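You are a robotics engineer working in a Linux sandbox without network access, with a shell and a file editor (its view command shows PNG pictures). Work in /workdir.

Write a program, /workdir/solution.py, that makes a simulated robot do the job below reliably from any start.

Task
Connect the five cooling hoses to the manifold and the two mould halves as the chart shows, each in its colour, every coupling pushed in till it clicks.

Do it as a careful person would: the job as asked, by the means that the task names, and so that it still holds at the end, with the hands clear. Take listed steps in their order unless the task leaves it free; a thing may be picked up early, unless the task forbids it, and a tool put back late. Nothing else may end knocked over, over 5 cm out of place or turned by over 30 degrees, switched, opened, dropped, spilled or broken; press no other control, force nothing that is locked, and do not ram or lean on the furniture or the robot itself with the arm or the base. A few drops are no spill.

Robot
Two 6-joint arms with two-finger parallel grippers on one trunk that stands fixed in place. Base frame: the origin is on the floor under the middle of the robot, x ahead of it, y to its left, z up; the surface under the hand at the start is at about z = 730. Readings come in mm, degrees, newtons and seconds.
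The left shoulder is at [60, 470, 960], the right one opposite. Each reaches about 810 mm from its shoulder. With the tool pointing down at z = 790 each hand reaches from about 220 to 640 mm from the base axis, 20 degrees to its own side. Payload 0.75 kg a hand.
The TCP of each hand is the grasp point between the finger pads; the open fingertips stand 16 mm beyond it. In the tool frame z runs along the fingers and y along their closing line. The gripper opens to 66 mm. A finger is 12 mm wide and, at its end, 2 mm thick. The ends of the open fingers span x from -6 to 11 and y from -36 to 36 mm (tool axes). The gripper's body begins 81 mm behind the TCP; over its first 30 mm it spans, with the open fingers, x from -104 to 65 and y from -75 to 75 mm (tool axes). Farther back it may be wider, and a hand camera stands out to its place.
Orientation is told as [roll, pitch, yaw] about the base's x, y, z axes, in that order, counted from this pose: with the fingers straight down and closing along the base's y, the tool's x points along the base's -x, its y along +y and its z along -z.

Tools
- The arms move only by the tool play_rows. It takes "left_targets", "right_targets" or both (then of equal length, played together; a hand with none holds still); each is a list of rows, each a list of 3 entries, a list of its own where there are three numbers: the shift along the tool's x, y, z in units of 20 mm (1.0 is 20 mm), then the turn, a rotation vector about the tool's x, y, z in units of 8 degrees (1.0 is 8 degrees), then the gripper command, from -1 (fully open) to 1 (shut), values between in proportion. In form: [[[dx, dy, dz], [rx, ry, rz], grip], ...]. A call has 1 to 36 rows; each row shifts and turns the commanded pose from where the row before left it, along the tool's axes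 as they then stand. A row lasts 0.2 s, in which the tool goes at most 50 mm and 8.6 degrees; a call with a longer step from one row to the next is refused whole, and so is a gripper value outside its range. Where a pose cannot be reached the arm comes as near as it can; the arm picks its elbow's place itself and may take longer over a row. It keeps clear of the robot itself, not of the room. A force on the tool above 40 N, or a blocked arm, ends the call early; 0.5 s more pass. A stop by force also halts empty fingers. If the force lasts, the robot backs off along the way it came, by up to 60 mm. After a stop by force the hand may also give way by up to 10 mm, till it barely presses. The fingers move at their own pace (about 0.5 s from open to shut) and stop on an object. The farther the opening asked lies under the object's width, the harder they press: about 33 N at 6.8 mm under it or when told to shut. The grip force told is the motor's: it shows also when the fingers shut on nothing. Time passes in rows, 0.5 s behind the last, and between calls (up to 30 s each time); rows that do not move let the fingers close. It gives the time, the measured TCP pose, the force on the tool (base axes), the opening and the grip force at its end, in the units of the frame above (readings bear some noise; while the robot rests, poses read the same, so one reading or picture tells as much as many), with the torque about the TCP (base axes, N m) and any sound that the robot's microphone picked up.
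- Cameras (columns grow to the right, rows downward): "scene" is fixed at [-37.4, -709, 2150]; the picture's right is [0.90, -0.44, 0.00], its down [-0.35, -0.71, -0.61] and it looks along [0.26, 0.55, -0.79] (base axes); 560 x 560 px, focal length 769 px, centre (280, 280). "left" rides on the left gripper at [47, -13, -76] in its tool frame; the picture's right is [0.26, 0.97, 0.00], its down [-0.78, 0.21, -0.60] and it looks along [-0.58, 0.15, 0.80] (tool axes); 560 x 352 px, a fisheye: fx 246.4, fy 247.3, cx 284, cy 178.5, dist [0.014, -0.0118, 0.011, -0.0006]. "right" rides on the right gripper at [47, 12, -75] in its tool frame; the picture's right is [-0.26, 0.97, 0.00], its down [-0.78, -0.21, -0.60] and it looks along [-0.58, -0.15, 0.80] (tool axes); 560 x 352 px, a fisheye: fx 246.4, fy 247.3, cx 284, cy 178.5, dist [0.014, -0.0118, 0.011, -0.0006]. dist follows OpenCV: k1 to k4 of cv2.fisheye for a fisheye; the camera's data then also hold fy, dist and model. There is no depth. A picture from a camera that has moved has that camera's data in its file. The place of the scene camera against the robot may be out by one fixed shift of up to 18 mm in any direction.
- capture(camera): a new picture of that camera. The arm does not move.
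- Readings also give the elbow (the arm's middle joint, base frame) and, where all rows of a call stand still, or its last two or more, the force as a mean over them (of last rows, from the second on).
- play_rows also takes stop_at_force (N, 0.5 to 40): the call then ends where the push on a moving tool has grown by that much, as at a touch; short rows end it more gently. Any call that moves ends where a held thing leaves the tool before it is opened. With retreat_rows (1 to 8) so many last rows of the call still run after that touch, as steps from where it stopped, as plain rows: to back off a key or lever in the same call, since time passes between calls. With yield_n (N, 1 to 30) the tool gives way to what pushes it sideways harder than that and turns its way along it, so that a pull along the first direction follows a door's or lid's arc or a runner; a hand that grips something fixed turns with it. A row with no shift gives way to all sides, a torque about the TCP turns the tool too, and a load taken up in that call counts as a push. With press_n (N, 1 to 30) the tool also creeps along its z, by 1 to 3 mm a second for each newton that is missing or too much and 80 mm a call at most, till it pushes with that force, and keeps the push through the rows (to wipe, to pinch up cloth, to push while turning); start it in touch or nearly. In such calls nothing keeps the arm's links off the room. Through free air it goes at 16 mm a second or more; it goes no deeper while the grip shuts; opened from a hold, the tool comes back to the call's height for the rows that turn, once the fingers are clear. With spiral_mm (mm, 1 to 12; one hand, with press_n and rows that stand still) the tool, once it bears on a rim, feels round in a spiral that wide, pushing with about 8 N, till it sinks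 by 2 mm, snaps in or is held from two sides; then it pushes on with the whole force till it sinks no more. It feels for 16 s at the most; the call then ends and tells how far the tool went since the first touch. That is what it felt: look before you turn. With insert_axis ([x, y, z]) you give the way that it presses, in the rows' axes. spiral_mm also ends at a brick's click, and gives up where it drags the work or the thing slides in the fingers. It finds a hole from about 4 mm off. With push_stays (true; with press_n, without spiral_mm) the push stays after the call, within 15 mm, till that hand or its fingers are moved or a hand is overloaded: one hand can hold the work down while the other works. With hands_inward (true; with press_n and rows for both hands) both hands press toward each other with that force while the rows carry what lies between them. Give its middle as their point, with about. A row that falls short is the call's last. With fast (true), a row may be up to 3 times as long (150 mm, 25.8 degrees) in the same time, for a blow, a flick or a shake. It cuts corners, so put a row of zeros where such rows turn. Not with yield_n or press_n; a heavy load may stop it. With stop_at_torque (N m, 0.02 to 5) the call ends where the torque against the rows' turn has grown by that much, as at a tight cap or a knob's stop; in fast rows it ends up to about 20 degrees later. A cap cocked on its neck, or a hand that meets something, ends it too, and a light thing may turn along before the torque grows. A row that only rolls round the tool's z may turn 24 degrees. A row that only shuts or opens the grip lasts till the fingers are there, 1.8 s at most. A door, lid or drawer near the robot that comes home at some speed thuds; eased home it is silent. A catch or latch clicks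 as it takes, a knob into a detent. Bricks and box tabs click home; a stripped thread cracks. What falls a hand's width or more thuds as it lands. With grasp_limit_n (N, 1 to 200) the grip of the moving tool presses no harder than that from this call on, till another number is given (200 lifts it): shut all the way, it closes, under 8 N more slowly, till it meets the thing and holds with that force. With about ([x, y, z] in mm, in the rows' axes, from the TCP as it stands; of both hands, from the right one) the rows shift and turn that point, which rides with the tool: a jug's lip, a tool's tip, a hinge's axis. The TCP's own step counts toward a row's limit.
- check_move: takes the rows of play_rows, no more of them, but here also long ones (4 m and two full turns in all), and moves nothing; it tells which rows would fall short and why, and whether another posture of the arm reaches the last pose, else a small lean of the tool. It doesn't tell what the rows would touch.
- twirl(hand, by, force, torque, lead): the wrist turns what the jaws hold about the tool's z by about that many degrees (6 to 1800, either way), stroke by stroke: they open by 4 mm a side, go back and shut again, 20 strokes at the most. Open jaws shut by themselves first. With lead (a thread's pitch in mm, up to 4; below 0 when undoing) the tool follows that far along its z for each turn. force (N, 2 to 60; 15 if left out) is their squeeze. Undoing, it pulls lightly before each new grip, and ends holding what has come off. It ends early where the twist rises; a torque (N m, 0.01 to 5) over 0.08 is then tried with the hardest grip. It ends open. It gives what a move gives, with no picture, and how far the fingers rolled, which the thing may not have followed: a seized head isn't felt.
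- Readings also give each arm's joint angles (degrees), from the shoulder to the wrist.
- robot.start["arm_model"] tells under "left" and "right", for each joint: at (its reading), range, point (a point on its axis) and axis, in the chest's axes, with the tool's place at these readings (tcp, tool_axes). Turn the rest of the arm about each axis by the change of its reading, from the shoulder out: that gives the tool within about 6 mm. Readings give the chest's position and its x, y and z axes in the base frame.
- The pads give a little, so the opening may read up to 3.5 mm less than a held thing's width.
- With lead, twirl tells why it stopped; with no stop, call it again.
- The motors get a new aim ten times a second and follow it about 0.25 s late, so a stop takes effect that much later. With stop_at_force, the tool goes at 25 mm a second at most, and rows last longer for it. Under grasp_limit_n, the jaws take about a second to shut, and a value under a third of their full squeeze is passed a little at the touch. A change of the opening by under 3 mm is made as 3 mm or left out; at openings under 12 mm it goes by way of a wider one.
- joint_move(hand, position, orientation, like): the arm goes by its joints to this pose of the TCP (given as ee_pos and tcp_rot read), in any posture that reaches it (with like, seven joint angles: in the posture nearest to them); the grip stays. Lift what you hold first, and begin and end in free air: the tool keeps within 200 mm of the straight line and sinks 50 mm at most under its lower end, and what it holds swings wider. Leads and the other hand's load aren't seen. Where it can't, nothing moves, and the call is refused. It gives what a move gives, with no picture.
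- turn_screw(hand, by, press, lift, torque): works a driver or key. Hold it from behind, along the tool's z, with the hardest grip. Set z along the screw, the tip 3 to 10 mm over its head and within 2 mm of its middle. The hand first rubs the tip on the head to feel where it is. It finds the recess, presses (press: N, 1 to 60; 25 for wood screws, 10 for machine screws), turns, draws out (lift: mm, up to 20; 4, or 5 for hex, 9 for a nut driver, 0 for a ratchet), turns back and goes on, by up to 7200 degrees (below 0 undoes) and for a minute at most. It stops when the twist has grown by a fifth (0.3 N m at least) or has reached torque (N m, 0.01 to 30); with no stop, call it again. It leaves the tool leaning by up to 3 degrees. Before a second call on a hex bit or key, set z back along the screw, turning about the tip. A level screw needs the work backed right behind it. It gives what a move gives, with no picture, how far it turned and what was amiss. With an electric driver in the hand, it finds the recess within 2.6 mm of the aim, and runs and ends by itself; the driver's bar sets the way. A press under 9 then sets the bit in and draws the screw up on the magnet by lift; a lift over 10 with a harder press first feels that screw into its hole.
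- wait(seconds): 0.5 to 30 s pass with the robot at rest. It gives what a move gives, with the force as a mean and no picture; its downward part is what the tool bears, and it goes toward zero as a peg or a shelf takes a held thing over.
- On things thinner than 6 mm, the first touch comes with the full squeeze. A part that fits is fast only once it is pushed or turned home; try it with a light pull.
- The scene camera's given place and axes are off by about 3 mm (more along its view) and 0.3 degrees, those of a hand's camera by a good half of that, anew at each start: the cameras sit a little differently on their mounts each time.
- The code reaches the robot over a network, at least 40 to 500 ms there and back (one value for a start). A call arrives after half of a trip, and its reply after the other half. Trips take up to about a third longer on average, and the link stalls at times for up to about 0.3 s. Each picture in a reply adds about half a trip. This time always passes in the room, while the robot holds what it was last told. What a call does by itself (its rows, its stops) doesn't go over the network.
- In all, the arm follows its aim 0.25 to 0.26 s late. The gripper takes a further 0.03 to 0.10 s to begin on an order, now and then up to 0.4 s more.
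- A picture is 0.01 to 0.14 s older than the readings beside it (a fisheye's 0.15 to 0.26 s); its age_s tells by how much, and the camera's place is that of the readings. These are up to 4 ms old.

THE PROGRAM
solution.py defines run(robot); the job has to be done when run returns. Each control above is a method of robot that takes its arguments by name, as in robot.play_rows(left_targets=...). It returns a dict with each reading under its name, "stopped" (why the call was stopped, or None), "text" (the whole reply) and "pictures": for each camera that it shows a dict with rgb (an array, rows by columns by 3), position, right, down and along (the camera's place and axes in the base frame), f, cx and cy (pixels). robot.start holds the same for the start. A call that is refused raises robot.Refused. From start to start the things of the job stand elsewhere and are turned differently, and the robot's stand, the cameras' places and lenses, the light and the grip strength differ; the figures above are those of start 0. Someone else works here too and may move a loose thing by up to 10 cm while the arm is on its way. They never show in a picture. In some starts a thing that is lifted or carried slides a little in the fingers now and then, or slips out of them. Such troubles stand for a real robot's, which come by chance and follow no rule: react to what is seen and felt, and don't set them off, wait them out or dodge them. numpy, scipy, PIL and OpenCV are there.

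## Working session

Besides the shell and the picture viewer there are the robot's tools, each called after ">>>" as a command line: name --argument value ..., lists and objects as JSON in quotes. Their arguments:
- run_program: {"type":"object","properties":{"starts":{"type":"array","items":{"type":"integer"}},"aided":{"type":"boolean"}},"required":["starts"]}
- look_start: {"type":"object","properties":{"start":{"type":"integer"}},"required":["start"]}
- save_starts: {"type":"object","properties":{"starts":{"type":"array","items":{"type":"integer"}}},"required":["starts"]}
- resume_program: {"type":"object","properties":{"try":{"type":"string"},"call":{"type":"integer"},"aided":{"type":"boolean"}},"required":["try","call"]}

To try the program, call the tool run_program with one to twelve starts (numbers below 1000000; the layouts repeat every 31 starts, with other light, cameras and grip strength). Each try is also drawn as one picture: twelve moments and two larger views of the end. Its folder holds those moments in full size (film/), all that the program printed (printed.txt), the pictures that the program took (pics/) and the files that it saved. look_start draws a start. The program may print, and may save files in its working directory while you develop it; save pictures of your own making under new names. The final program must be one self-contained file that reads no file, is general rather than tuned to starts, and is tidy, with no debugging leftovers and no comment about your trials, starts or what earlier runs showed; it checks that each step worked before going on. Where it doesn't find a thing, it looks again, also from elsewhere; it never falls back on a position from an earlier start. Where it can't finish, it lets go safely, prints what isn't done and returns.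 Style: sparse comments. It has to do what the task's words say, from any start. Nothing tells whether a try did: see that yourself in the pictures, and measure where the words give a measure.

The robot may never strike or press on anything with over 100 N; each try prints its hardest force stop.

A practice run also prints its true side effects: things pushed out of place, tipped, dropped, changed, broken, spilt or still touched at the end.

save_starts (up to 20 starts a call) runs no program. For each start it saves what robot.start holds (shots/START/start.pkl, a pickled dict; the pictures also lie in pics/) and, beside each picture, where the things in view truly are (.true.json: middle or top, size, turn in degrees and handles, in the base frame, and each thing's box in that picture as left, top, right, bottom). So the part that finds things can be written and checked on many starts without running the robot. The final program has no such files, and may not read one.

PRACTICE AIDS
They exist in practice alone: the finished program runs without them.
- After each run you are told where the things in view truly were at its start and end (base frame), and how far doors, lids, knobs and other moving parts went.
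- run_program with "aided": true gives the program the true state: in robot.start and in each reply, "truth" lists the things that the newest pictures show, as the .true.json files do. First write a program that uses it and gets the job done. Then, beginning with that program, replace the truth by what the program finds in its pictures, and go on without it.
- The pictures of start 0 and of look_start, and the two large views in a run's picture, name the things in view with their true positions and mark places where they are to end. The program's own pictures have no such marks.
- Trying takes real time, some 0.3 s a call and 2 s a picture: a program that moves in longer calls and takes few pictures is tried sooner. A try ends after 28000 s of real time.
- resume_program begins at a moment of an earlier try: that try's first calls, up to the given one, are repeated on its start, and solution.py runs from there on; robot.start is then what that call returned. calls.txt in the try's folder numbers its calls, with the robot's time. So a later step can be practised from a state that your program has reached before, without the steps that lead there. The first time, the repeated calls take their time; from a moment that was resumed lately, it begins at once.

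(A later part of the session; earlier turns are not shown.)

```bash
cd /workdir && cat src/e_see.py
```

```text
# ---------------------------------------------------------------- couplings

@dataclass(eq=False)
class Coupling:
    colour: str
    centre: np.ndarray
    axis: np.ndarray
    match: float = 1.
    socket: str = None

    def at(self, along):
        return self.centre + np.multiply.outer(along, self.axis)

    def echoes(self, other):
        """Whether this is only another coupling, taken to be at a wrong depth."""
        gap = self.centre - other.centre
        return norm(gap) < 13 or norm(gap) < 32 and gap[2] > 7

    def is_near(self, other, distance, degrees):
        return norm(self.centre - other.centre) < distance and self.axis @ other.axis > np.cos(np.radians(degrees))


def seated_in(socket):
    return Coupling(COLOUR_AT[socket], SOCKETS[socket] - SEATED * AHEAD, AHEAD, socket=socket)


class CouplingFit:
    """Fits the outline of a coupling to the pixels around a guess, in one picture or several."""
    # Tip, sleeve, collar, ferrule and hose: their ends along the axis, their radius and whether they are brass.
    PARTS = ((12, 24, 4.1, 1), (-12, 12, 7.8, 0), (-16, -12, 6.4, 1), (-24, -16, 5, 1), (-60, -24, 4, 0))
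    POWERS = (1, 2, 1, 1, 1)

    def __init__(self, views, guess, margin=10., blur=1.):
        self.guess, self.bloom = guess, 0.
        own = COLOURS.index(guess.colour)
        rows = [np.zeros((0, 10))]
        for view in views:
            distance = norm(guess.centre - view.p)
            pixel = distance / view.f[0]
            stride = max(1, int(blur / pixel))
            ends = view.project(guess.at([-32 - margin, 26 + margin]))
            low = np.maximum(ends.min(0) - (9 + margin) / pixel, 0).astype(int)
            high = np.maximum(ends.max(0) + (9 + margin) / pixel, 0).astype(int)
            window = np.s_[low[1]:high[1]:stride, low[0]:high[0]:stride]
            rays, maps = view.rays(view.grid[window].reshape(-1, 2)), view.maps[window].reshape(-1, 3)
            seen, plain = maps[:, [own, BRASS]], view.plain[window].reshape(-1, 3)
            covered = np.delete(maps * plain, [own, BRASS], 1).max(1)
            weight = self._in_sight(view.free[window].ravel(), seen) * np.maximum(plain[:, own], seen[:, 1]) * (1 - .9 * covered)
            weight = weight * (view.depth[window].ravel() > distance - 12) * (stride * pixel) ** 2 * min(1, 260 / distance) ** 2
            s, t, _ = self._polar(view.p, rays, guess.centre, guess.axis)
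            keep = (weight > 0) & (t < 9 + margin) & (s > -32 - margin) & (s < 30 + margin)
            rows.append(np.c_[np.tile(view.p, (len(rays), 1)), rays, seen, weight, np.full(len(rays), pixel)][keep])
        rows = np.vstack(rows)
        self.origins, self.rays, self.seen = rows[:, :3], rows[:, 3:6], rows[:, 6:8]
        self.weight, self.blur = rows[:, 8], np.hypot(rows[:, 9], blur)
        self.colours = (np.ones((2, 2)) if own == BRASS else np.eye(2))[[part[3] for part in self.PARTS]]

    def _in_sight(self, free, seen):
        return free

    def _colours(self, covers):
        return self.colours

    @staticmethod
    def _polar(origins, rays, centre, axis):
        """Where rays pass an axis: how far along it, how far off it, and the cosine between them."""
        offset, cosine = origins - centre, rays @ axis
        sine2 = np.maximum(1 - cosine ** 2, .02)
        along = (offset @ axis - cosine * (offset * rays).sum(-1)) / sine2
        return along, np.abs((offset * cross(rays, axis)).sum(-1)) / np.sqrt(sine2), cosine

    def _draw(self, centre, axis, blur):
        s, t, cosine = self._polar(self.origins, self.rays, centre, axis)
        t, sine = np.maximum(t - self.bloom, 0), np.sqrt(np.maximum(1 - cosine ** 2, .02))
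        covers = []
        for back, front, radius, _ in self.PARTS:
            inside = np.minimum(s - back, front - s) * sine + np.sqrt(np.maximum(radius ** 2 - t ** 2, 0)) * np.abs(cosine)
            covers.append(ramp(radius - t, -blur, blur) * ramp(inside, -blur, blur))
        covers = np.array(covers)
        clear = 1 - covers + 1e-6
        before = np.where(cosine < 0, np.cumprod(clear, 0), np.cumprod(clear[::-1], 0)[::-1]) / clear
        return covers * before, s, t

    def _misses(self, centre, axis, blur):
        covers = self._draw(centre, axis, blur)[0]
        return ((covers.T @ self._colours(covers) - self.seen) * np.sqrt(self.weight)[:, None]).ravel()

    def solve(self, spread, turn_spread, axes=np.eye(3)):
        """The best fit, held to the guess by spreads along the given axes and in yaw and rise."""
        guess = self.guess
        side = unit(cross(axes[:, 2], guess.axis))
        turns = np.radians([side, cross(guess.axis, side)])
        prior, steps = np.diag(2 / np.r_[spread, turn_spread] ** 2), np.array([.3, .3, .3, 1, 1])

        def placed(x):
            return guess.centre + axes @ x[:3], unit(guess.axis + x[3:] @ turns)

        x = np.zeros(5)
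        for widen in (3, 1.2, 0):
            for _ in range(8):
                misses = self._misses(*placed(x), self.blur + widen)
                J = np.array([self._misses(*placed(x + step), self.blur + widen) - misses for step in np.diag(steps)]).T / steps
                change = np.linalg.solve(J.T @ J + prior, J.T @ misses + prior @ x)
                x = x - np.clip(change, -15 * steps, 15 * steps)
                if np.abs(change / steps).max() < .4 + widen / 2:
                    break
        centre, axis = placed(x)
        return replace(guess, centre=centre, axis=axis, match=self.match(centre, axis))

    def match(self, centre, axis):
        """From 0 to 1: how well the tip, the wide sleeve, the ferrule and the hose are all there."""
        (tip, sleeve, collar, ferrule, hose), s, t = self._draw(centre, axis, self.blur)
        own, brass = self.seen.T
        beyond = (1 - tip - sleeve) * ramp(s, 25, 28) * ramp(t, 5, 3)

        def share(part, there, prior):
            part = part ** 2 * self.weight
            return (part @ there + 6 * prior) / (part.sum() + 6)

        self.shares = [share(tip, brass, .5) / .65, share(sleeve * (t > 4.5), own, .4) / .75, share(collar + ferrule, brass, .4) / .55,
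                       share(hose * (s > -36), own, .6) / .75, share(beyond, 1 - .7 * own, .8) / .95]
        return float(np.prod(np.minimum(self.shares, 1) ** self.POWERS) + .01 * np.sum(self.shares))


class HeldFit(CouplingFit):
    """The same for a coupling between the fingers. Its tip mirrors the block ahead, and so may have any colour."""
    POWERS = (0, 2, 1, 1, 1)

    def _in_sight(self, free, seen):
        return np.maximum(free, ramp(seen.max(1), .7, 1))

    def _colours(self, covers):
        tip = covers[0] ** 2 * self.weight
        return np.vstack([(tip @ self.seen + self.colours[0]) / (tip.sum() + 1), self.colours[1:]])


class SeatedFit(CouplingFit):
    """The same for a coupling in a socket, leaving out the pixels of the socket's ring."""
    POWERS = (0, 1, 1, 1, 0)

    def __init__(self, views, guess):
        super().__init__(views, guess, blur=.6)
        on_face = self.origins - self.rays * self.origins[:, :1] / self.rays[:, :1]
        self.weight = self.weight * (norm(on_face - SOCKETS[guess.socket]) > RING_RADIUS + 3)
        self.bloom = .35 * (guess.colour == 'yellow')


# ---------------------------------------------------------------- the hoses on the table

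@dataclass(eq=False)
class Hose:
    """A hose's line runs from its first end to its second. Ends that are not seen are missing."""
    colour: str
    ends: list
    line: np.ndarray
    sure: bool = True

    def fine_line(self):
        return ndi.zoom(self.line, (3, 1), order=1)

    def distance(self):
        """How far from the sockets' face the hose lies."""
        return -self.line[:, 0].mean()

    def lies_on(self, other):
        gaps, nearest = cKDTree(other.fine_line()[:, :2]).query(self.fine_line()[:, :2])
        crossing = np.abs(np.arange(len(gaps)) - gaps.argmin()) < 8
        return gaps.min() < 6 and np.mean(self.fine_line()[crossing, 2] - other.fine_line()[nearest[crossing], 2]) > 0

    def loose_ends(self):
        return [end for end in self.ends if not end.socket]

    def sockets(self):
        return [end.socket for end in self.ends if end.socket]

    def end(self, which):
        return self.ends[which] if which < len(self.ends) else None

    def line_from(self, which):
        return self.line[::-1] if which else self.line


class Survey:
    """Several pictures fused into a grid that tells how likely each colour is at each place."""
    LOW, STEP, SHAPE = np.array([-312, -730, 4]), np.array([3, 3, 4]), (130, 315, 27)
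    STRIDE = 10.

    def __init__(self, views):
        self.views = views
        self.margins = {}
        points = (np.indices(self.SHAPE).reshape(3, -1).T * self.STEP + self.LOW).astype(np.float32)
        total, weight = np.zeros((2, len(points), 3), np.float32)
        for view in views:
            local = (points - view.p.astype(np.float32)) @ view.R.astype(np.float32)
            pixels, distance = view.pixels(local), norm(local)
            sight = (sample(view.depth, pixels) > distance - 4) * np.minimum(1, 260 / distance) ** 2
            loose = view.maps * view.plain
            known = view.free[..., None] * view.plain * (1 - .8 * np.minimum(loose.sum(2, keepdims=True) - loose, 1))
            total += sample(view.maps * known, pixels) * sight[:, None]
            weight += sample(known, pixels) * sight[:, None]
        self.grid = ((total + .08 * .3) / (weight + .08)).T.reshape(3, *self.SHAPE)
        self.grid[:, block_distance(points).reshape(self.SHAPE) < 0] = 0

    def at(self, channel, points):
        index = (points - self.LOW) / self.STEP
        index[..., 2] = index[..., 2].clip(0, self.SHAPE[2] - 1)
        return ndi.map_coordinates(self.grid[channel], np.moveaxis(index, -1, 0), order=1, cval=.3)

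    def couplings(self, colour):
        """Loose couplings of a colour, the best match first."""
        own = COLOURS.index(colour)
        places = np.argwhere(self.grid[own, :, :, 1:7] > .55) * self.STEP + self.LOW + 4 * UP
        places = places[box_distance(places, *KEEP_OUT[0]) > 0]
        axes = heading(np.arange(0, 180, 15))
        sides = cross(UP, axes)

        def there(channel, s, t):
            return self.at(channel, places[:, None] + s * axes + t * sides)

        wide = np.minimum(there(own, 6, 6) + there(own, -6, 6), there(own, 6, -6) + there(own, -6, -6)) / 2
        ending = 1 - .7 * np.minimum(there(own, 32, 0), there(own, -32, 0))
        scores = wide * ending * np.sqrt((there(BRASS, 17, 0) + .05) * (there(BRASS, -17, 0) + .05))
        best, axes = scores.max(1) * (1 - places[:, 2] / 150), axes[scores.argmax(1)]
        found = []
        self.tried = []
        for _ in range(10 if len(places) else 0):
            n = best.argmax()
            if best[n] < .12:
                break
            fits = [CouplingFit(self.views, Coupling(colour, places[n], way * axes[n]), blur=1.5).solve([8, 8, 8], [20, 12])
                    for way in (1, -1)]
            fit = max(fits, key=lambda fit: fit.match)
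            self.tried.append((best[n], places[n], fit, min(f.match for f in fits)))
            best[(norm(places[:, :2] - places[n, :2]) < 12) | (fit.match > .7) & (norm(places[:, :2] - fit.centre[:2]) < 14)] = 0
            found.append(fit)
        found.sort(key=lambda fit: -fit.match)
        return [fit for n, fit in enumerate(found)
                if fit.match > .25 and fit.centre[2] < 34 and not any(fit.echoes(better) for better in found[:n])]

    def trace(self, start, others, claimed=None, share=1):
        """Follows a hose for its length from a coupling. Gives cost and line to each other coupling, and to None."""
        own, count = COLOURS.index(start.colour), round(share * HOSE_LENGTH[start.colour] / self.STRIDE)
        turns = np.array(list(product((0, -5, 5, -12, 12, -23, 23), (0, -8, 8, -20, 20))), float)
        bending = (turns ** 2).sum(1) / 350
        places = start.at(-HALF_COUPLING)[None]
        angles, costs = np.array([[yaw_of(-start.axis), rise_of(-start.axis)]]), np.zeros(1)
        lines = places[:, None]
        best = {}
        for step in range(1, count + 3):
            parent = np.repeat(np.arange(len(places)), len(turns))
            angles = (angles[:, None] + turns).reshape(-1, 2)
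            ahead = places[parent] + self.STRIDE * heading(*angles.T)
            ahead[:, 2] = np.maximum(ahead[:, 2], HOSE_RADIUS)
            moves = ahead - places[parent]
            angles[:, 1] = rise_of(moves)
            there = (self.at(own, ahead) + self.at(own, ahead - moves / 2)) / 2
            if claimed:
                there = np.minimum(there, .15 + ramp(claimed.query(ahead, distance_upper_bound=10)[0], 5, 10))
            height = np.minimum(ahead[:, 2], 40) / 300 + 3 * ramp(ahead[:, 2], 105, 125)
            costs = (costs[:, None] + bending).ravel() - 1.5 * np.log(.03 + .97 * there) + height
            order = np.argsort(costs)[:6000]
            cells = np.round(np.c_[ahead[order] / [2.5, 2.5, 4], angles[order] / [10, 16]]).astype(np.int64)
            keep = order[np.sort(np.unique(cells @ (1000 ** np.arange(5)), return_index=True)[1])[:500]]
            places, angles, costs = ahead[keep], angles[keep], costs[keep]
            lines = np.concatenate([lines[parent[keep]], places[:, None]], 1)
            if step == count:
                best[None] = costs[0], lines[0]
            for other in others if step >= count - 2 else ():
                gap = other.at(-HALF_COUPLING) - places
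                along = gap @ other.axis
                astray = norm(gap - along[:, None] * other.axis)
                excess = (step - count) * self.STRIDE + along
                total = (costs * count / step + (astray / 3) ** 2 + (along / 8) ** 2 + (excess / 7) ** 2
                         + 15 * (1 - heading(*angles.T) @ other.axis))
                if total.min() < best.get(other, [np.inf])[0]:
                    best[other] = total.min(), lines[total.argmin()]
        return best

    def strays(self, colour, known):
        """A hose that shows no coupling, if the known ones leave a stretch of its colour over."""
        own = COLOURS.index(colour)
        claimed = cKDTree(np.vstack([hose.fine_line() for hose in known] + [self.LOW]) * [1, 1, 0])
        places = np.argwhere(self.grid[own, :, :, :18] > .8) * self.STEP + self.LOW
        places = places[(box_distance(places[:, :2], *TABLE_TOP) < -10) & (claimed.query(places * [1, 1, 0])[0] > 20)]
        if len(places) < 100:
            return []
        densest = places[cKDTree(places).query_ball_point(places, 50, return_length=True).argmax()]
        near = places[norm(places - densest) < 25]
        axis = heading(yaw_of(np.linalg.eigh(np.cov(near[:, :2].T))[1][:, 1]))
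        there, back = (self.trace(Coupling(colour, near.mean(0) + HALF_COUPLING * way, way), [], share=.6)[None][1] for way in (axis, -axis))
        there, back = (half[:1 + np.argmax(np.cumsum(self.at(own, half.copy()) - .5))] for half in (there, back))
        line = np.vstack([there[::-1], back[1:]])
        if np.sum(claimed.query(line * [1, 1, 0])[0] > 10) < max(12, .6 * len(line)):
            return []
        return [Hose(colour, [], line if line[0, 0] > line[-1, 0] else line[::-1], False)]

    def hoses(self, colour, plugged, earlier):
        """The hoses of a colour: the pairing of couplings that their lines and the earlier hoses bear out best."""
        hoses, ends, count = [], [], 0
        for _, *sockets in (link for link in CHART if link[0] == colour):
            seated = [seated_in(socket) for socket in sockets if socket in plugged]
            if len(seated) == 2:
                there, back = (self.trace(end, [], share=.5)[None][1] for end in seated)
                hoses.append(Hose(colour, seated, np.vstack([there, back[::-1]])))
            else:
                ends, count = ends + seated, count + 1
        if not count:
            return hoses
        ends += self.couplings(colour)[:2 * count + 1 - len(ends)]
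        traces = {end: self.trace(end, [other for other in ends if other is not end]) for end in ends}
        before = [end for hose in earlier for end in hose.loose_ends() if end.colour == colour]
        unmoved = {end for end in ends if any(end.is_near(old, 10, 20) for old in before)}
        costs = {Hose(colour, [end], traces[end][None][1]): traces[end][None][0] + 8 for end in ends}
        for a, b in combinations(ends, 2):
            if not b.socket:
                there, back = traces[a][b], traces[b][a]
                hose = Hose(colour, [a, b], there[1] if there[0] < back[0] else back[1][::-1])
                costs[hose] = min(there[0], back[0]) - 6 * ({a, b} <= unmoved)
        options = []
        for choice in (choice for n in range(count + 1) for choice in combinations(costs, n)):
            used = [end for hose in choice for end in hose.ends]
            if len(set(used)) == len(used):
                unused = sum(500 if end.socket else 30 * end.match + 100 * end.match ** 6 for end in ends if end not in used)
                options.append((sum(map(costs.get, choice)) + unused + 16 * (count - len(choice)), choice))
        options.sort(key=lambda option: option[0])
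        self.margins[colour] = [round(o[0]) for o in options[:3]]
        hoses += options[0][1]
        for hose in options[0][1]:
            hose.sure = all(hose in choice for cost, choice in options if cost < options[0][0] + 5)
            twins = [other.fine_line() for other in hoses if other is not hose and len(other.ends) > 1]
            if len(hose.ends) < 2 and twins:
                hose.line = self.trace(hose.ends[0], [], cKDTree(twins[0]))[None][1]
        return hoses + (self.strays(colour, hoses) if len(options[0][1]) < count else [])
```

```bash
cd /workdir && cat src/f_plan.py
```

```text
# ---------------------------------------------------------------- planning grasps

def box_points(low, high, spacing=16):
    return np.array(list(product(*[np.linspace(a, b, int((b - a) / spacing) + 2) for a, b in zip(low, high)])))


FINE_FINGER = np.array([np.interp(np.arange(-FINGER_TIP, 78, 6), -FINGER[:, 0], column) for column in FINGER.T]).T
HAND_BODY = np.vstack([box_points((-24, -75, -79), (24, 75, -78)), box_points((-33, -75, -101), (33, 75, -100)),
                       box_points((42, -30, -95), (66, 30, -65)), box_points((-104, -35, -91), (-60, 35, -90))])


def hand_points(opening):
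    return np.vstack([finger_points(opening, FINE_FINGER)[:, :, [0, 1, 4, 5, 8, 9]].reshape(-1, 3), HAND_BODY])


def room_clearance(arm, pose, points):
    """How far the hand's points keep from all that is fixed, less a margin that grows toward the wrist."""
    p, R = tool_frame(pose)
    places = points @ R.T + p
    distances = [block_distance(places), box_distance(arm.calibration.to_base(places, R)[0], *ROBOT_STAND)]
    distances += [box_distance(places, *box) for box in KEEP_OUT]
    return (np.min(distances, 0) - .05 * norm(points - HELD_POINT)).min()


def feasible(arm, poses, opening):
    """Whether the hand can follow the poses without a limit, a wrist flip or a knock."""
    if min(map(arm.spare_reach, poses)) < 10:
        return False
    q = arm.joints(poses[0])
    path = np.array([q] + arm.path(poses[1:], poses[0], q))
    if not arm.chain.well_within_limits(path) or np.abs(np.diff(path, axis=0)).max() > np.radians(30):
        return False
    points = hand_points(opening)
    return all(arm.spare_reach(pose) > 10 and room_clearance(arm, pose, points) > 1
               for a, b in zip(poses, poses[1:]) for pose in np.linspace(a, b, 4))


def backed_off(pose, distance):
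    return moved(pose, -distance * tool_frame(pose)[1][:, 2])


def at_height(pose, height):
    return np.r_[pose[:2], height, pose[3:]]


def hose_balls(hoses, held=None, around=None):
    """Middles and radii of balls that fill the hoses, but for the stretch of one that is to be grasped."""
    balls = [np.zeros((0, 4))]
    for hose in hoses:
        line = hose.fine_line()
        own = [np.c_[line, np.full(len(line), HOSE_RADIUS)]]
        own += [np.c_[end.at(np.arange(-20, 21, 5)), [5, 5, 7, 8, 8, 8, 7, 4, 4]] for end in hose.ends]
        own = np.vstack(own)
        balls.append(own[norm(own[:, :3] - around) > 40] if hose is held else own)
    return np.vstack(balls)


def ball_clearance(pose, opening, balls):
    """How far the balls keep from the space that the finger ends sweep."""
    p, R = tool_frame(pose)
    x, y, z = ((balls[:, :3] - p) @ R).T
    outside = np.c_[np.abs(x) - 6 - .3 * np.clip(FINGER_TIP - z, 0, 40), np.abs(y) - opening / 2 - 2, z - FINGER_TIP]
    return np.min(norm(np.maximum(outside, 0)) + np.minimum(outside.max(1), 0) - balls[:, 3], initial=30)


def headroom(pose, coupling, balls):
    """How far the balls over a coupling keep from the space that it sweeps when the hand backs off."""
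    p, R = tool_frame(pose)
    balls = balls[balls[:, 2] > coupling.centre[2] + 6]
    ends = np.sort((coupling.at([-HALF_COUPLING, HALF_COUPLING]) - p) @ R[:, 0])
    return np.min(box_distance((balls[:, :3] - p) @ R[:, :2], (ends[0], -7), (ends[1], 7)) - balls[:, 3], initial=30)


@dataclass(eq=False)
class Grasp:
    """A way to take a coupling or, with no coupling given, a stretch of hose."""
    arm: Arm
    colour: str
    middle: np.ndarray
    axis: np.ndarray
    pitch: float
    roll: float
    opening: float
    coupling: Coupling = None
    cost: float = 0.
    turns: int = 0
    draw: np.ndarray = None

    @property
    def radius(self):
        return SLEEVE_RADIUS if self.coupling else HOSE_RADIUS

    @property
    def grounded(self):
        return self.middle[2] < SLEEVE_RADIUS + 5 and self.middle[0] > TABLE_EDGE

    def pose(self):
        """The pose in which the shut fingers just reach what the thing lies on."""
        pose = np.r_[self.middle, yaw_of(self.axis) + 360 * self.turns, self.pitch + rise_of(self.axis), self.roll]
        p, R = tool_frame(pose)
        lowest = (finger_points(2 * self.radius, FINGER[:1]) @ R[2] + p[2]).min()
        floor = 0 if self.grounded and not self.coupling else self.middle[2] - SLEEVE_RADIUS
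        return backed_off(pose, (floor - lowest) / -R[2, 2])

    def way_in(self):
        pose = self.pose()
        return [at_height(backed_off(pose, 55), TRAVEL_HEIGHT), backed_off(pose, 55), pose]

    def way_out(self):
        pose = self.pose()
        lifted = backed_off(pose, 55)
        return [lifted, np.r_[min(lifted[0], -85), lifted[1], max(CARRY_HEIGHT, lifted[2]), pose[3], self.pitch, 0]]

    def moved_to(self, coupling):
        way = np.sign(self.axis @ self.coupling.axis)
        grasp = replace(self, middle=coupling.at((self.middle - self.coupling.centre) @ self.coupling.axis),
                        axis=way * coupling.axis, coupling=coupling)
        return grasp.turned_near(self.pose()[3])

    def turned_near(self, yaw):
        return replace(self, turns=round((yaw - yaw_of(self.axis)) / 360))


def rated_grasps(arms, colour, middle, axis, coupling, balls, pitches, rolls, failures):
    """Grasps at one place that keep clear of the room and the other hoses, each with a cost."""
    balls = balls[norm(balls[:, :3] - middle) < 90]
    for pitch, roll in product(pitches, rolls) if arms else ():
        grasp = Grasp(arms[0], colour, middle, axis, pitch, roll, 0, coupling)
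        pose, rated = grasp.pose(), []
        above = headroom(pose, coupling, balls) if coupling else np.inf
        for play in (7, 4.5, 2.5) if above > 1 else ():
            opening = 2 * (grasp.radius + play)
            hoses = ball_clearance(pose, opening, balls)
            room = room_clearance(arms[0], pose, hand_points(opening)) if hoses > -2 else 0
            if room > 1:
                rated.append((8 / play + 6 * ramp(hoses, 5, -2) ** 2 + 4 * ramp(room, 7, 1) ** 2, opening))
        for arm in arms if rated else ():
            cost, opening = min(rated)
            cost += (roll / 11) ** 2 + 4 * ramp(above, 9, 1) + 3 * ramp(arm.spare_reach(pose), 70, 10)
            cost += sum(3 + 3 * (old.arm is arm) + (old.roll == roll) for old in failures if norm(old.middle - middle) < 20)
            if arm.spare_reach(pose) > 10:
                yield replace(grasp, arm=arm, opening=opening, cost=cost)


def plugging_pose(arm, socket, pitch):
    """The pose at a socket, rolled about its axis to spare the arm's reach and keep the wrist bent, and its cost."""
    def strain(pose):
        q = arm.joints(moved(pose, -30 * AHEAD))
        return (8 * ramp(arm.spare_reach(pose), 120, 10) ** 2 + 3 * ramp(np.degrees(abs(q[4])), 20, 0)
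                + 3 * ramp(arm.hardest_push(q), 27, 20) + (pose[5] / 25) ** 2)
    pose = min((np.r_[SOCKETS[socket] - 17 * AHEAD, 0, pitch, roll] for roll in range(-32, 33, 8)), key=strain)
    return pose, strain(pose)


def way_to_socket(grasp, socket):
    """Poses from the grasp to the socket. The hand turns early, so that the hose bows away from the mould."""
    way = grasp.way_out()
    seated = plugging_pose(grasp.arm, socket, grasp.pitch)[0]
    front = at_height(moved(seated, -55 * AHEAD), CARRY_HEIGHT)
    if grasp.draw is not None:
        way.append(np.r_[grasp.draw, way[-1][2:]])
    return way + [way[-1] + (front - way[-1]) * [.4, .4, .4, .65, .4, .4], front, seated]


def draw_from_edge(hose, end, socket):
    """Where to draw an end first, if the other one would else be swept over the table's edge."""
    far = hose.line[-1 if end is hose.ends[0] else 0]
    if hose.sockets() or far[0] > TABLE_EDGE + 45:
        return None
    taut = max(norm(far - SOCKETS[socket]) + 20, HOSE_LENGTH[hose.colour] + 30) + 30
    aside = np.sign(end.centre[1] - far[1]) * np.sqrt(taut ** 2 - (far[0] + 100) ** 2)
    return np.array([-100, np.clip(far[1] + aside, TABLE_TOP[0][1], TABLE_TOP[1][1])])


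def plan_plugging(arms, hoses, hose, end, socket, failures):
    """The best grasp with which a coupling can be carried into a socket, or None."""
    balls = hose_balls(hoses, hose, end.centre)
    first = hose.ends[0].socket
    usual_yaw = 70 * np.sign(SOCKETS[socket][1] - SOCKETS[first][1]) if first else 0
    pitches, rolls, grasps = (20, 26, 33), (0, 7, -7, 14, -14, 20, -20), []
    strains = {(arm, pitch): plugging_pose(arm, socket, pitch) for arm in arms for pitch in pitches}
    able = [arm for arm in arms if arm.spare_reach(strains[arm, pitches[-1]][0]) > 15]
    for along in (-4, -8, 0):
        for grasp in rated_grasps(able, end.colour, end.at(along), end.axis, end, balls, pitches, rolls, failures):
            grasp.cost += abs(along + 4) / 3 + (grasp.pitch - 20) / 5 + strains[grasp.arm, grasp.pitch][1]
            if grasp.cost < 18:
                grasps.append(grasp.turned_near(usual_yaw))
    for grasp in sorted(grasps, key=lambda grasp: grasp.cost)[:40]:
        if feasible(grasp.arm, grasp.way_in() + way_to_socket(grasp, socket), 16):
            drawing = replace(grasp, draw=draw_from_edge(hose, end, socket))
            return drawing if feasible(grasp.arm, way_to_socket(drawing, socket), 16) else grasp
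    return None


# ---------------------------------------------------------------- the order of the work

def loop_depth(socket):
    """How far a finished hose stands out from the sockets' face."""
    return 73 + .3 * HOSE_LENGTH[COLOUR_AT[socket]]


@lru_cache
def finished_loop(first, second):
    """Roughly where a hose runs once both its ends are plugged, seen from above."""
    a, b = (SOCKETS[socket][:2] - [SEATED + HALF_COUPLING, 0] for socket in (first, second))
    depth, bulge = (loop_depth(first) + a[0]) / .75, unit(a - b) * (230 - norm(a - b)) / 3
    t = np.linspace(0, 1, 50)[:, None]
    return a * (1 - t) ** 2 * (1 + 2 * t) + b * t ** 2 * (3 - 2 * t) + 3 * t * (1 - t) * ((1 - 2 * t) * bulge - [depth, 0])


def snag_cost(line, far, socket, legs):
    """How badly the end at a line's start gets hooked, on its way to a socket, by legs of loops that it passes under."""
    harmless, cost = sorted((far[1], SOCKETS[socket][1])), 0
    for leg in legs:
        along = SOCKETS[leg][1]
        x, y, z = line[np.abs(line[:, 1] - along).argmin()]
        if abs(y - along) < 20 and z < max(10, 52 + .22 * x):
            cost += 10 * ramp(abs(along - np.clip(along, *harmless)), 20, 100) * ramp(x + loop_depth(leg), 10, 45)
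    return cost


def end_of(line):
    return line[0] + HALF_COUPLING * unit(line[0] - line[2])


@dataclass(eq=False)
class Move:
    """One end of a hose goes to a socket. Its costs: snags, the end lying under a loop, and all that follows."""
    hose: Hose
    which: int
    socket: str
    snags: float
    cover: float
    sequel: float = 0.
    pushing: bool = False

    SHIFT = 6.

    def shifting(self):
        return self.SHIFT + self.snags / 2

    def cost(self):
        return min(self.snags + self.cover, self.shifting()) + self.sequel


class Order:
    """Estimates the cost of the work that is left, which depends on the order of the hoses and the link that each gets."""

    def __init__(self, hoses):
        self.unfinished = frozenset(hose for hose in hoses if len(hose.sockets()) < 2)
        self.plugged = {socket for hose in hoses for socket in hose.sockets()}
        self.legs = frozenset(self.plugged - {socket for hose in self.unfinished for socket in hose.sockets()})
        self.riders = {hose: {other for other in self.unfinished - {hose} if other.lies_on(hose)} for hose in self.unfinished}
        self.least = lru_cache(None)(lambda hoses, legs: min(map(Move.cost, self.moves(hoses, legs)), default=0))

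    @staticmethod
    def move(hose, which, socket, line, far, legs):
        gaps = [norm(finished_loop(a, b) - end_of(line)[:2]).min() for _, a, b in CHART if a in legs]
        return Move(hose, which, socket, snag_cost(line, far, socket, legs), Move.SHIFT * ramp(min(gaps, default=99), 35, 15))

    def first_move(self, hose, which, link, legs):
        """The move of a loose hose's end. It pulls the other end along the row, or pushes it if that lies too near."""
        line, socket = hose.line_from(which), link[which]
        move = self.move(hose, which, socket, line, line[-1], legs)
        way = np.sign(line[-1, 1] - line[0, 1])
        pushed = .72 * HOSE_LENGTH[hose.colour] - way * (line[-1, 1] - SOCKETS[socket][1])
        pulled = int(np.clip(-pushed / Survey.STRIDE, 0, len(line) - 5))
        tail = line[::-1][pulled:pulled + len(line) // 2] + [-15, way * max(pushed, 0), 0]
        second = self.move(hose, 1 - which, link[1 - which], tail, SOCKETS[socket], legs)
        move.pushing = pushed > 80 or end_of(line[::-1])[0] > 0
        over_edge = ramp(pushed, -45, -10) * ramp(end_of(line[::-1])[0], TABLE_EDGE + 68, TABLE_EDGE + 38)
        move.sequel = second.cost() + 8 * ramp(pushed, -30, 100) + 10 * move.pushing + 12 * over_edge
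        return move

    def moves(self, hoses, legs):
        """All ways to go on with these hoses left and these legs of finished loops."""
        for hose, (colour, *link) in product(hoses, CHART):
            if colour != hose.colour or set(link) & (self.plugged | legs) != set(hose.sockets()):
                continue
            if hose.sockets():
                (socket,), line = set(link) - set(hose.sockets()), hose.line_from(1)
                moves = [self.move(hose, 1, socket, line, line[-1], legs)]
            else:
                link = link if hose.line[0, 1] > hose.line[-1, 1] else link[::-1]
                moves = [self.first_move(hose, which, link, legs) for which in (0, 1)]
            for move in moves:
                move.sequel += 3 * len(self.riders[hose] & hoses) + self.least(hoses - {hose}, legs | set(link))
                yield move


class Shift:
    """Plans how to lay an end of a hose where it lies clear and can be plugged from."""

    def __init__(self, arms, hoses, legs, move, failures):
        self.arms, self.hoses, self.legs, self.failures = arms, hoses, legs, failures
        self.hose, self.socket, self.snagged = move.hose, move.socket, move.snags > 1
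        self.line, self.end = move.hose.line_from(move.which), move.hose.end(move.which)
        self.far, self.tethered = self.line[-1, :2], bool(move.hose.sockets())

    def grasps(self, survey):
        """Grasps on the coupling or on the hose behind it, each with the way and the distance to the coupling."""
        line, colour = self.line, self.hose.colour
        outermost = line[:, 0] if self.end else np.minimum.accumulate(line[::-1, 0])[::-1]
        seen = (survey.at(COLOURS.index(colour), line.copy()) > .6) & (outermost > TABLE_EDGE)
        places = [(self.end.at(-4), self.end.axis, 4, self.end)] if self.end else []
        places += [(line[n], unit(line[n - 2] - line[n + 2]), HALF_COUPLING + n * Survey.STRIDE, None)
                   for n in range(2, len(line) - 8 - 4 * self.tethered, 2) if seen[n - 1:n + 2].all()][:11]
        options = []
        for (middle, toward, ahead, coupling), way in product(places, (1, -1)):
            balls = hose_balls(self.hoses, self.hose, middle)
            snags = snag_cost(line[int(ahead / Survey.STRIDE):], self.far, self.socket, self.legs)
            grasps = list(rated_grasps(self.arms, colour, middle, way * toward, coupling, balls, (0, 20), (0, 13, -13, 26, -26), self.failures))
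            for grasp in sorted(grasps, key=lambda grasp: grasp.cost)[:4]:
                options.append((grasp.cost + ahead / 25 + 2 * snags, grasp.turned_near(0), toward, ahead))
        return [option[1:] for option in sorted(options, key=lambda option: option[0])]

    def leash(self, grasp, ahead):
        """How far the hand may go from a plugged other end."""
        return max(HOSE_LENGTH[grasp.colour] - ahead, norm(self.far - grasp.middle[:2]) + 5) if self.tethered else np.inf

    def places(self, grasp, toward, ahead, drawn):
        """Where the grasped point may go and by how much it turns, the best first."""
        options = np.mgrid[-240:-50:15, -640:140:15, -120:121:15].reshape(3, -1).T.astype(float)
        points, turns = options[:, :2], options[:, 2]
        axes = heading(yaw_of(toward) + turns)[:, :2]
        centres = points + ahead * axes
        now, far = grasp.middle[:2], self.far
        chords = norm(far - points)
        bend_now, bends = wrap(yaw_of(toward) - yaw_of(now - far)), wrap(yaw_of(axes) - yaw_of(points - far))
        others = cKDTree(hose_balls([hose for hose in self.hoses if hose is not self.hose])[:, :2])
        room = np.min([others.query(centres + along * axes)[0] for along in (-20, 0, 20)], 0)
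        forward = np.maximum(((points - drawn[:2]) * axes).sum(1), 0)
        costs = (norm(points - drawn[:2]) / 70 + np.abs(turns) / 40 + forward * max(ahead - 100, 0) / 3000
                 + np.abs(centres[:, 1] - SOCKETS[self.socket][1]) / 300 + 3 * ramp(np.minimum(points, centres)[:, 0], -170, -230)
                 + ((bends - bends.clip(*sorted((0, bend_now)))) / 25) ** 2
                 + 9 * ramp(room, 30 + ahead / 8, 6) ** 2 + 2 * ramp(others.query(points)[0], 22, 6)
                 + np.maximum(box_distance(centres, *LAY_DOWN), 0) + 99 * (chords > self.leash(grasp, ahead)))
        for place in [now + ahead * toward[:2]] + [old.middle[:2] for old in self.failures]:
            costs += 5 * ramp(norm(centres - place), 45, 20)
        if self.tethered:
            # A plugged hose that is laid down slack springs straight, out over the table's edge.
            aside = (centres[:, 1] - far[1]) * np.sign(SOCKETS[self.socket][1] - far[1])
            slack = np.maximum(.82 * HOSE_LENGTH[grasp.colour] - np.abs(aside), 0)
            costs += (slack / 30) ** 2 + 7 * (aside < 0)
        else:
            pushed = np.maximum(norm(far - now) - chords, 0)
            slid = far + pushed[:, None] * unit(far - self.line[-4, :2])
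            costs += (pushed / 50) ** 2 + np.maximum(box_distance(slid, *TABLE_TOP) - max(box_distance(far, *TABLE_TOP), 0), 0) / 4
        return options[np.argsort(costs)[:min(250, np.sum(costs < 30))]]

    def can_plug(self, end):
        def can(arm, turn):
            grasp = Grasp(arm, end.colour, end.centre, heading(yaw_of(end.axis) + turn), 26, 0, 16, end).turned_near(0)
            return arm.spare_reach(grasp.pose()) > 30 and feasible(arm, grasp.way_in() + way_to_socket(grasp, self.socket), 16)
        return any(can(arm, -15) and can(arm, 15) for arm in self.arms)

    def aloft(self, pose, grasp, ahead, extra=0):
        """The pose so high that the drooping end clears the other hoses, as far as a plugged other end allows."""
        rise = np.sqrt(max(self.leash(grasp, ahead) ** 2 - norm(pose[:2] - self.far) ** 2, 0))
        return at_height(pose, max(CARRY_HEIGHT, min(45 + .75 * ahead + extra, TRAVEL_HEIGHT, SOCKET_HEIGHT + rise)))

    def way_back(self, grasp, toward, ahead):
        """Poses that lift the end and draw it back from under other hoses, or out from behind the sockets' face."""
        lifted, drawn = grasp.way_out()
        drawn = moved(drawn, -heading(yaw_of(toward)) * min(ahead + 10, 75) * (grasp.coupling is None))
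        if self.line[0, 0] > 0:
            drawn[:2] = min(max(-ahead - 35, -180), drawn[0]), self.line[self.line[:, 0] > 0][-1, 1]
            drawn[3] += wrap(yaw_of(drawn[:2] - self.far) - yaw_of(lifted[:2] - self.far))
        drawn[:2] = drawn[:2].clip(np.add(TABLE_TOP[0], 15), np.subtract(TABLE_TOP[1], (70, 15)))
        drawn[2] = max(lifted[2], self.aloft(drawn, grasp, ahead, 60 * self.snagged)[2])
        return [lifted, drawn]

    def plan(self, survey):
        """A grasp and the poses to follow with it, or None."""
        def possible(grasp, ahead, way):
            return (all(norm(pose[:2] - self.far) <= self.leash(grasp, ahead) for pose in way)
                    and feasible(grasp.arm, grasp.way_in(), grasp.opening) and feasible(grasp.arm, grasp.way_in() + way, 16))

        options = ((grasp, toward, ahead, self.way_back(grasp, toward, ahead)) for grasp, toward, ahead in self.grasps(survey))
        second_best = None
        for grasp, toward, ahead, (lifted, drawn) in islice((o for o in options if possible(o[0], *o[2:])), 6):
            for place in self.places(grasp, toward, ahead, drawn):
                axis = heading(yaw_of(toward) + place[2])
                useful = self.can_plug(Coupling(grasp.colour, np.r_[place[:2], SLEEVE_RADIUS] + ahead * axis, axis))
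                down = np.r_[place[:2], 30, lifted[3] + place[2], drawn[4:]]
                way = [lifted, drawn, self.aloft(down, grasp, ahead), down]
                if (useful or not second_best) and possible(grasp, ahead, way):
                    second_best = grasp, way
                    if useful:
                        return grasp, way
        return second_best
```

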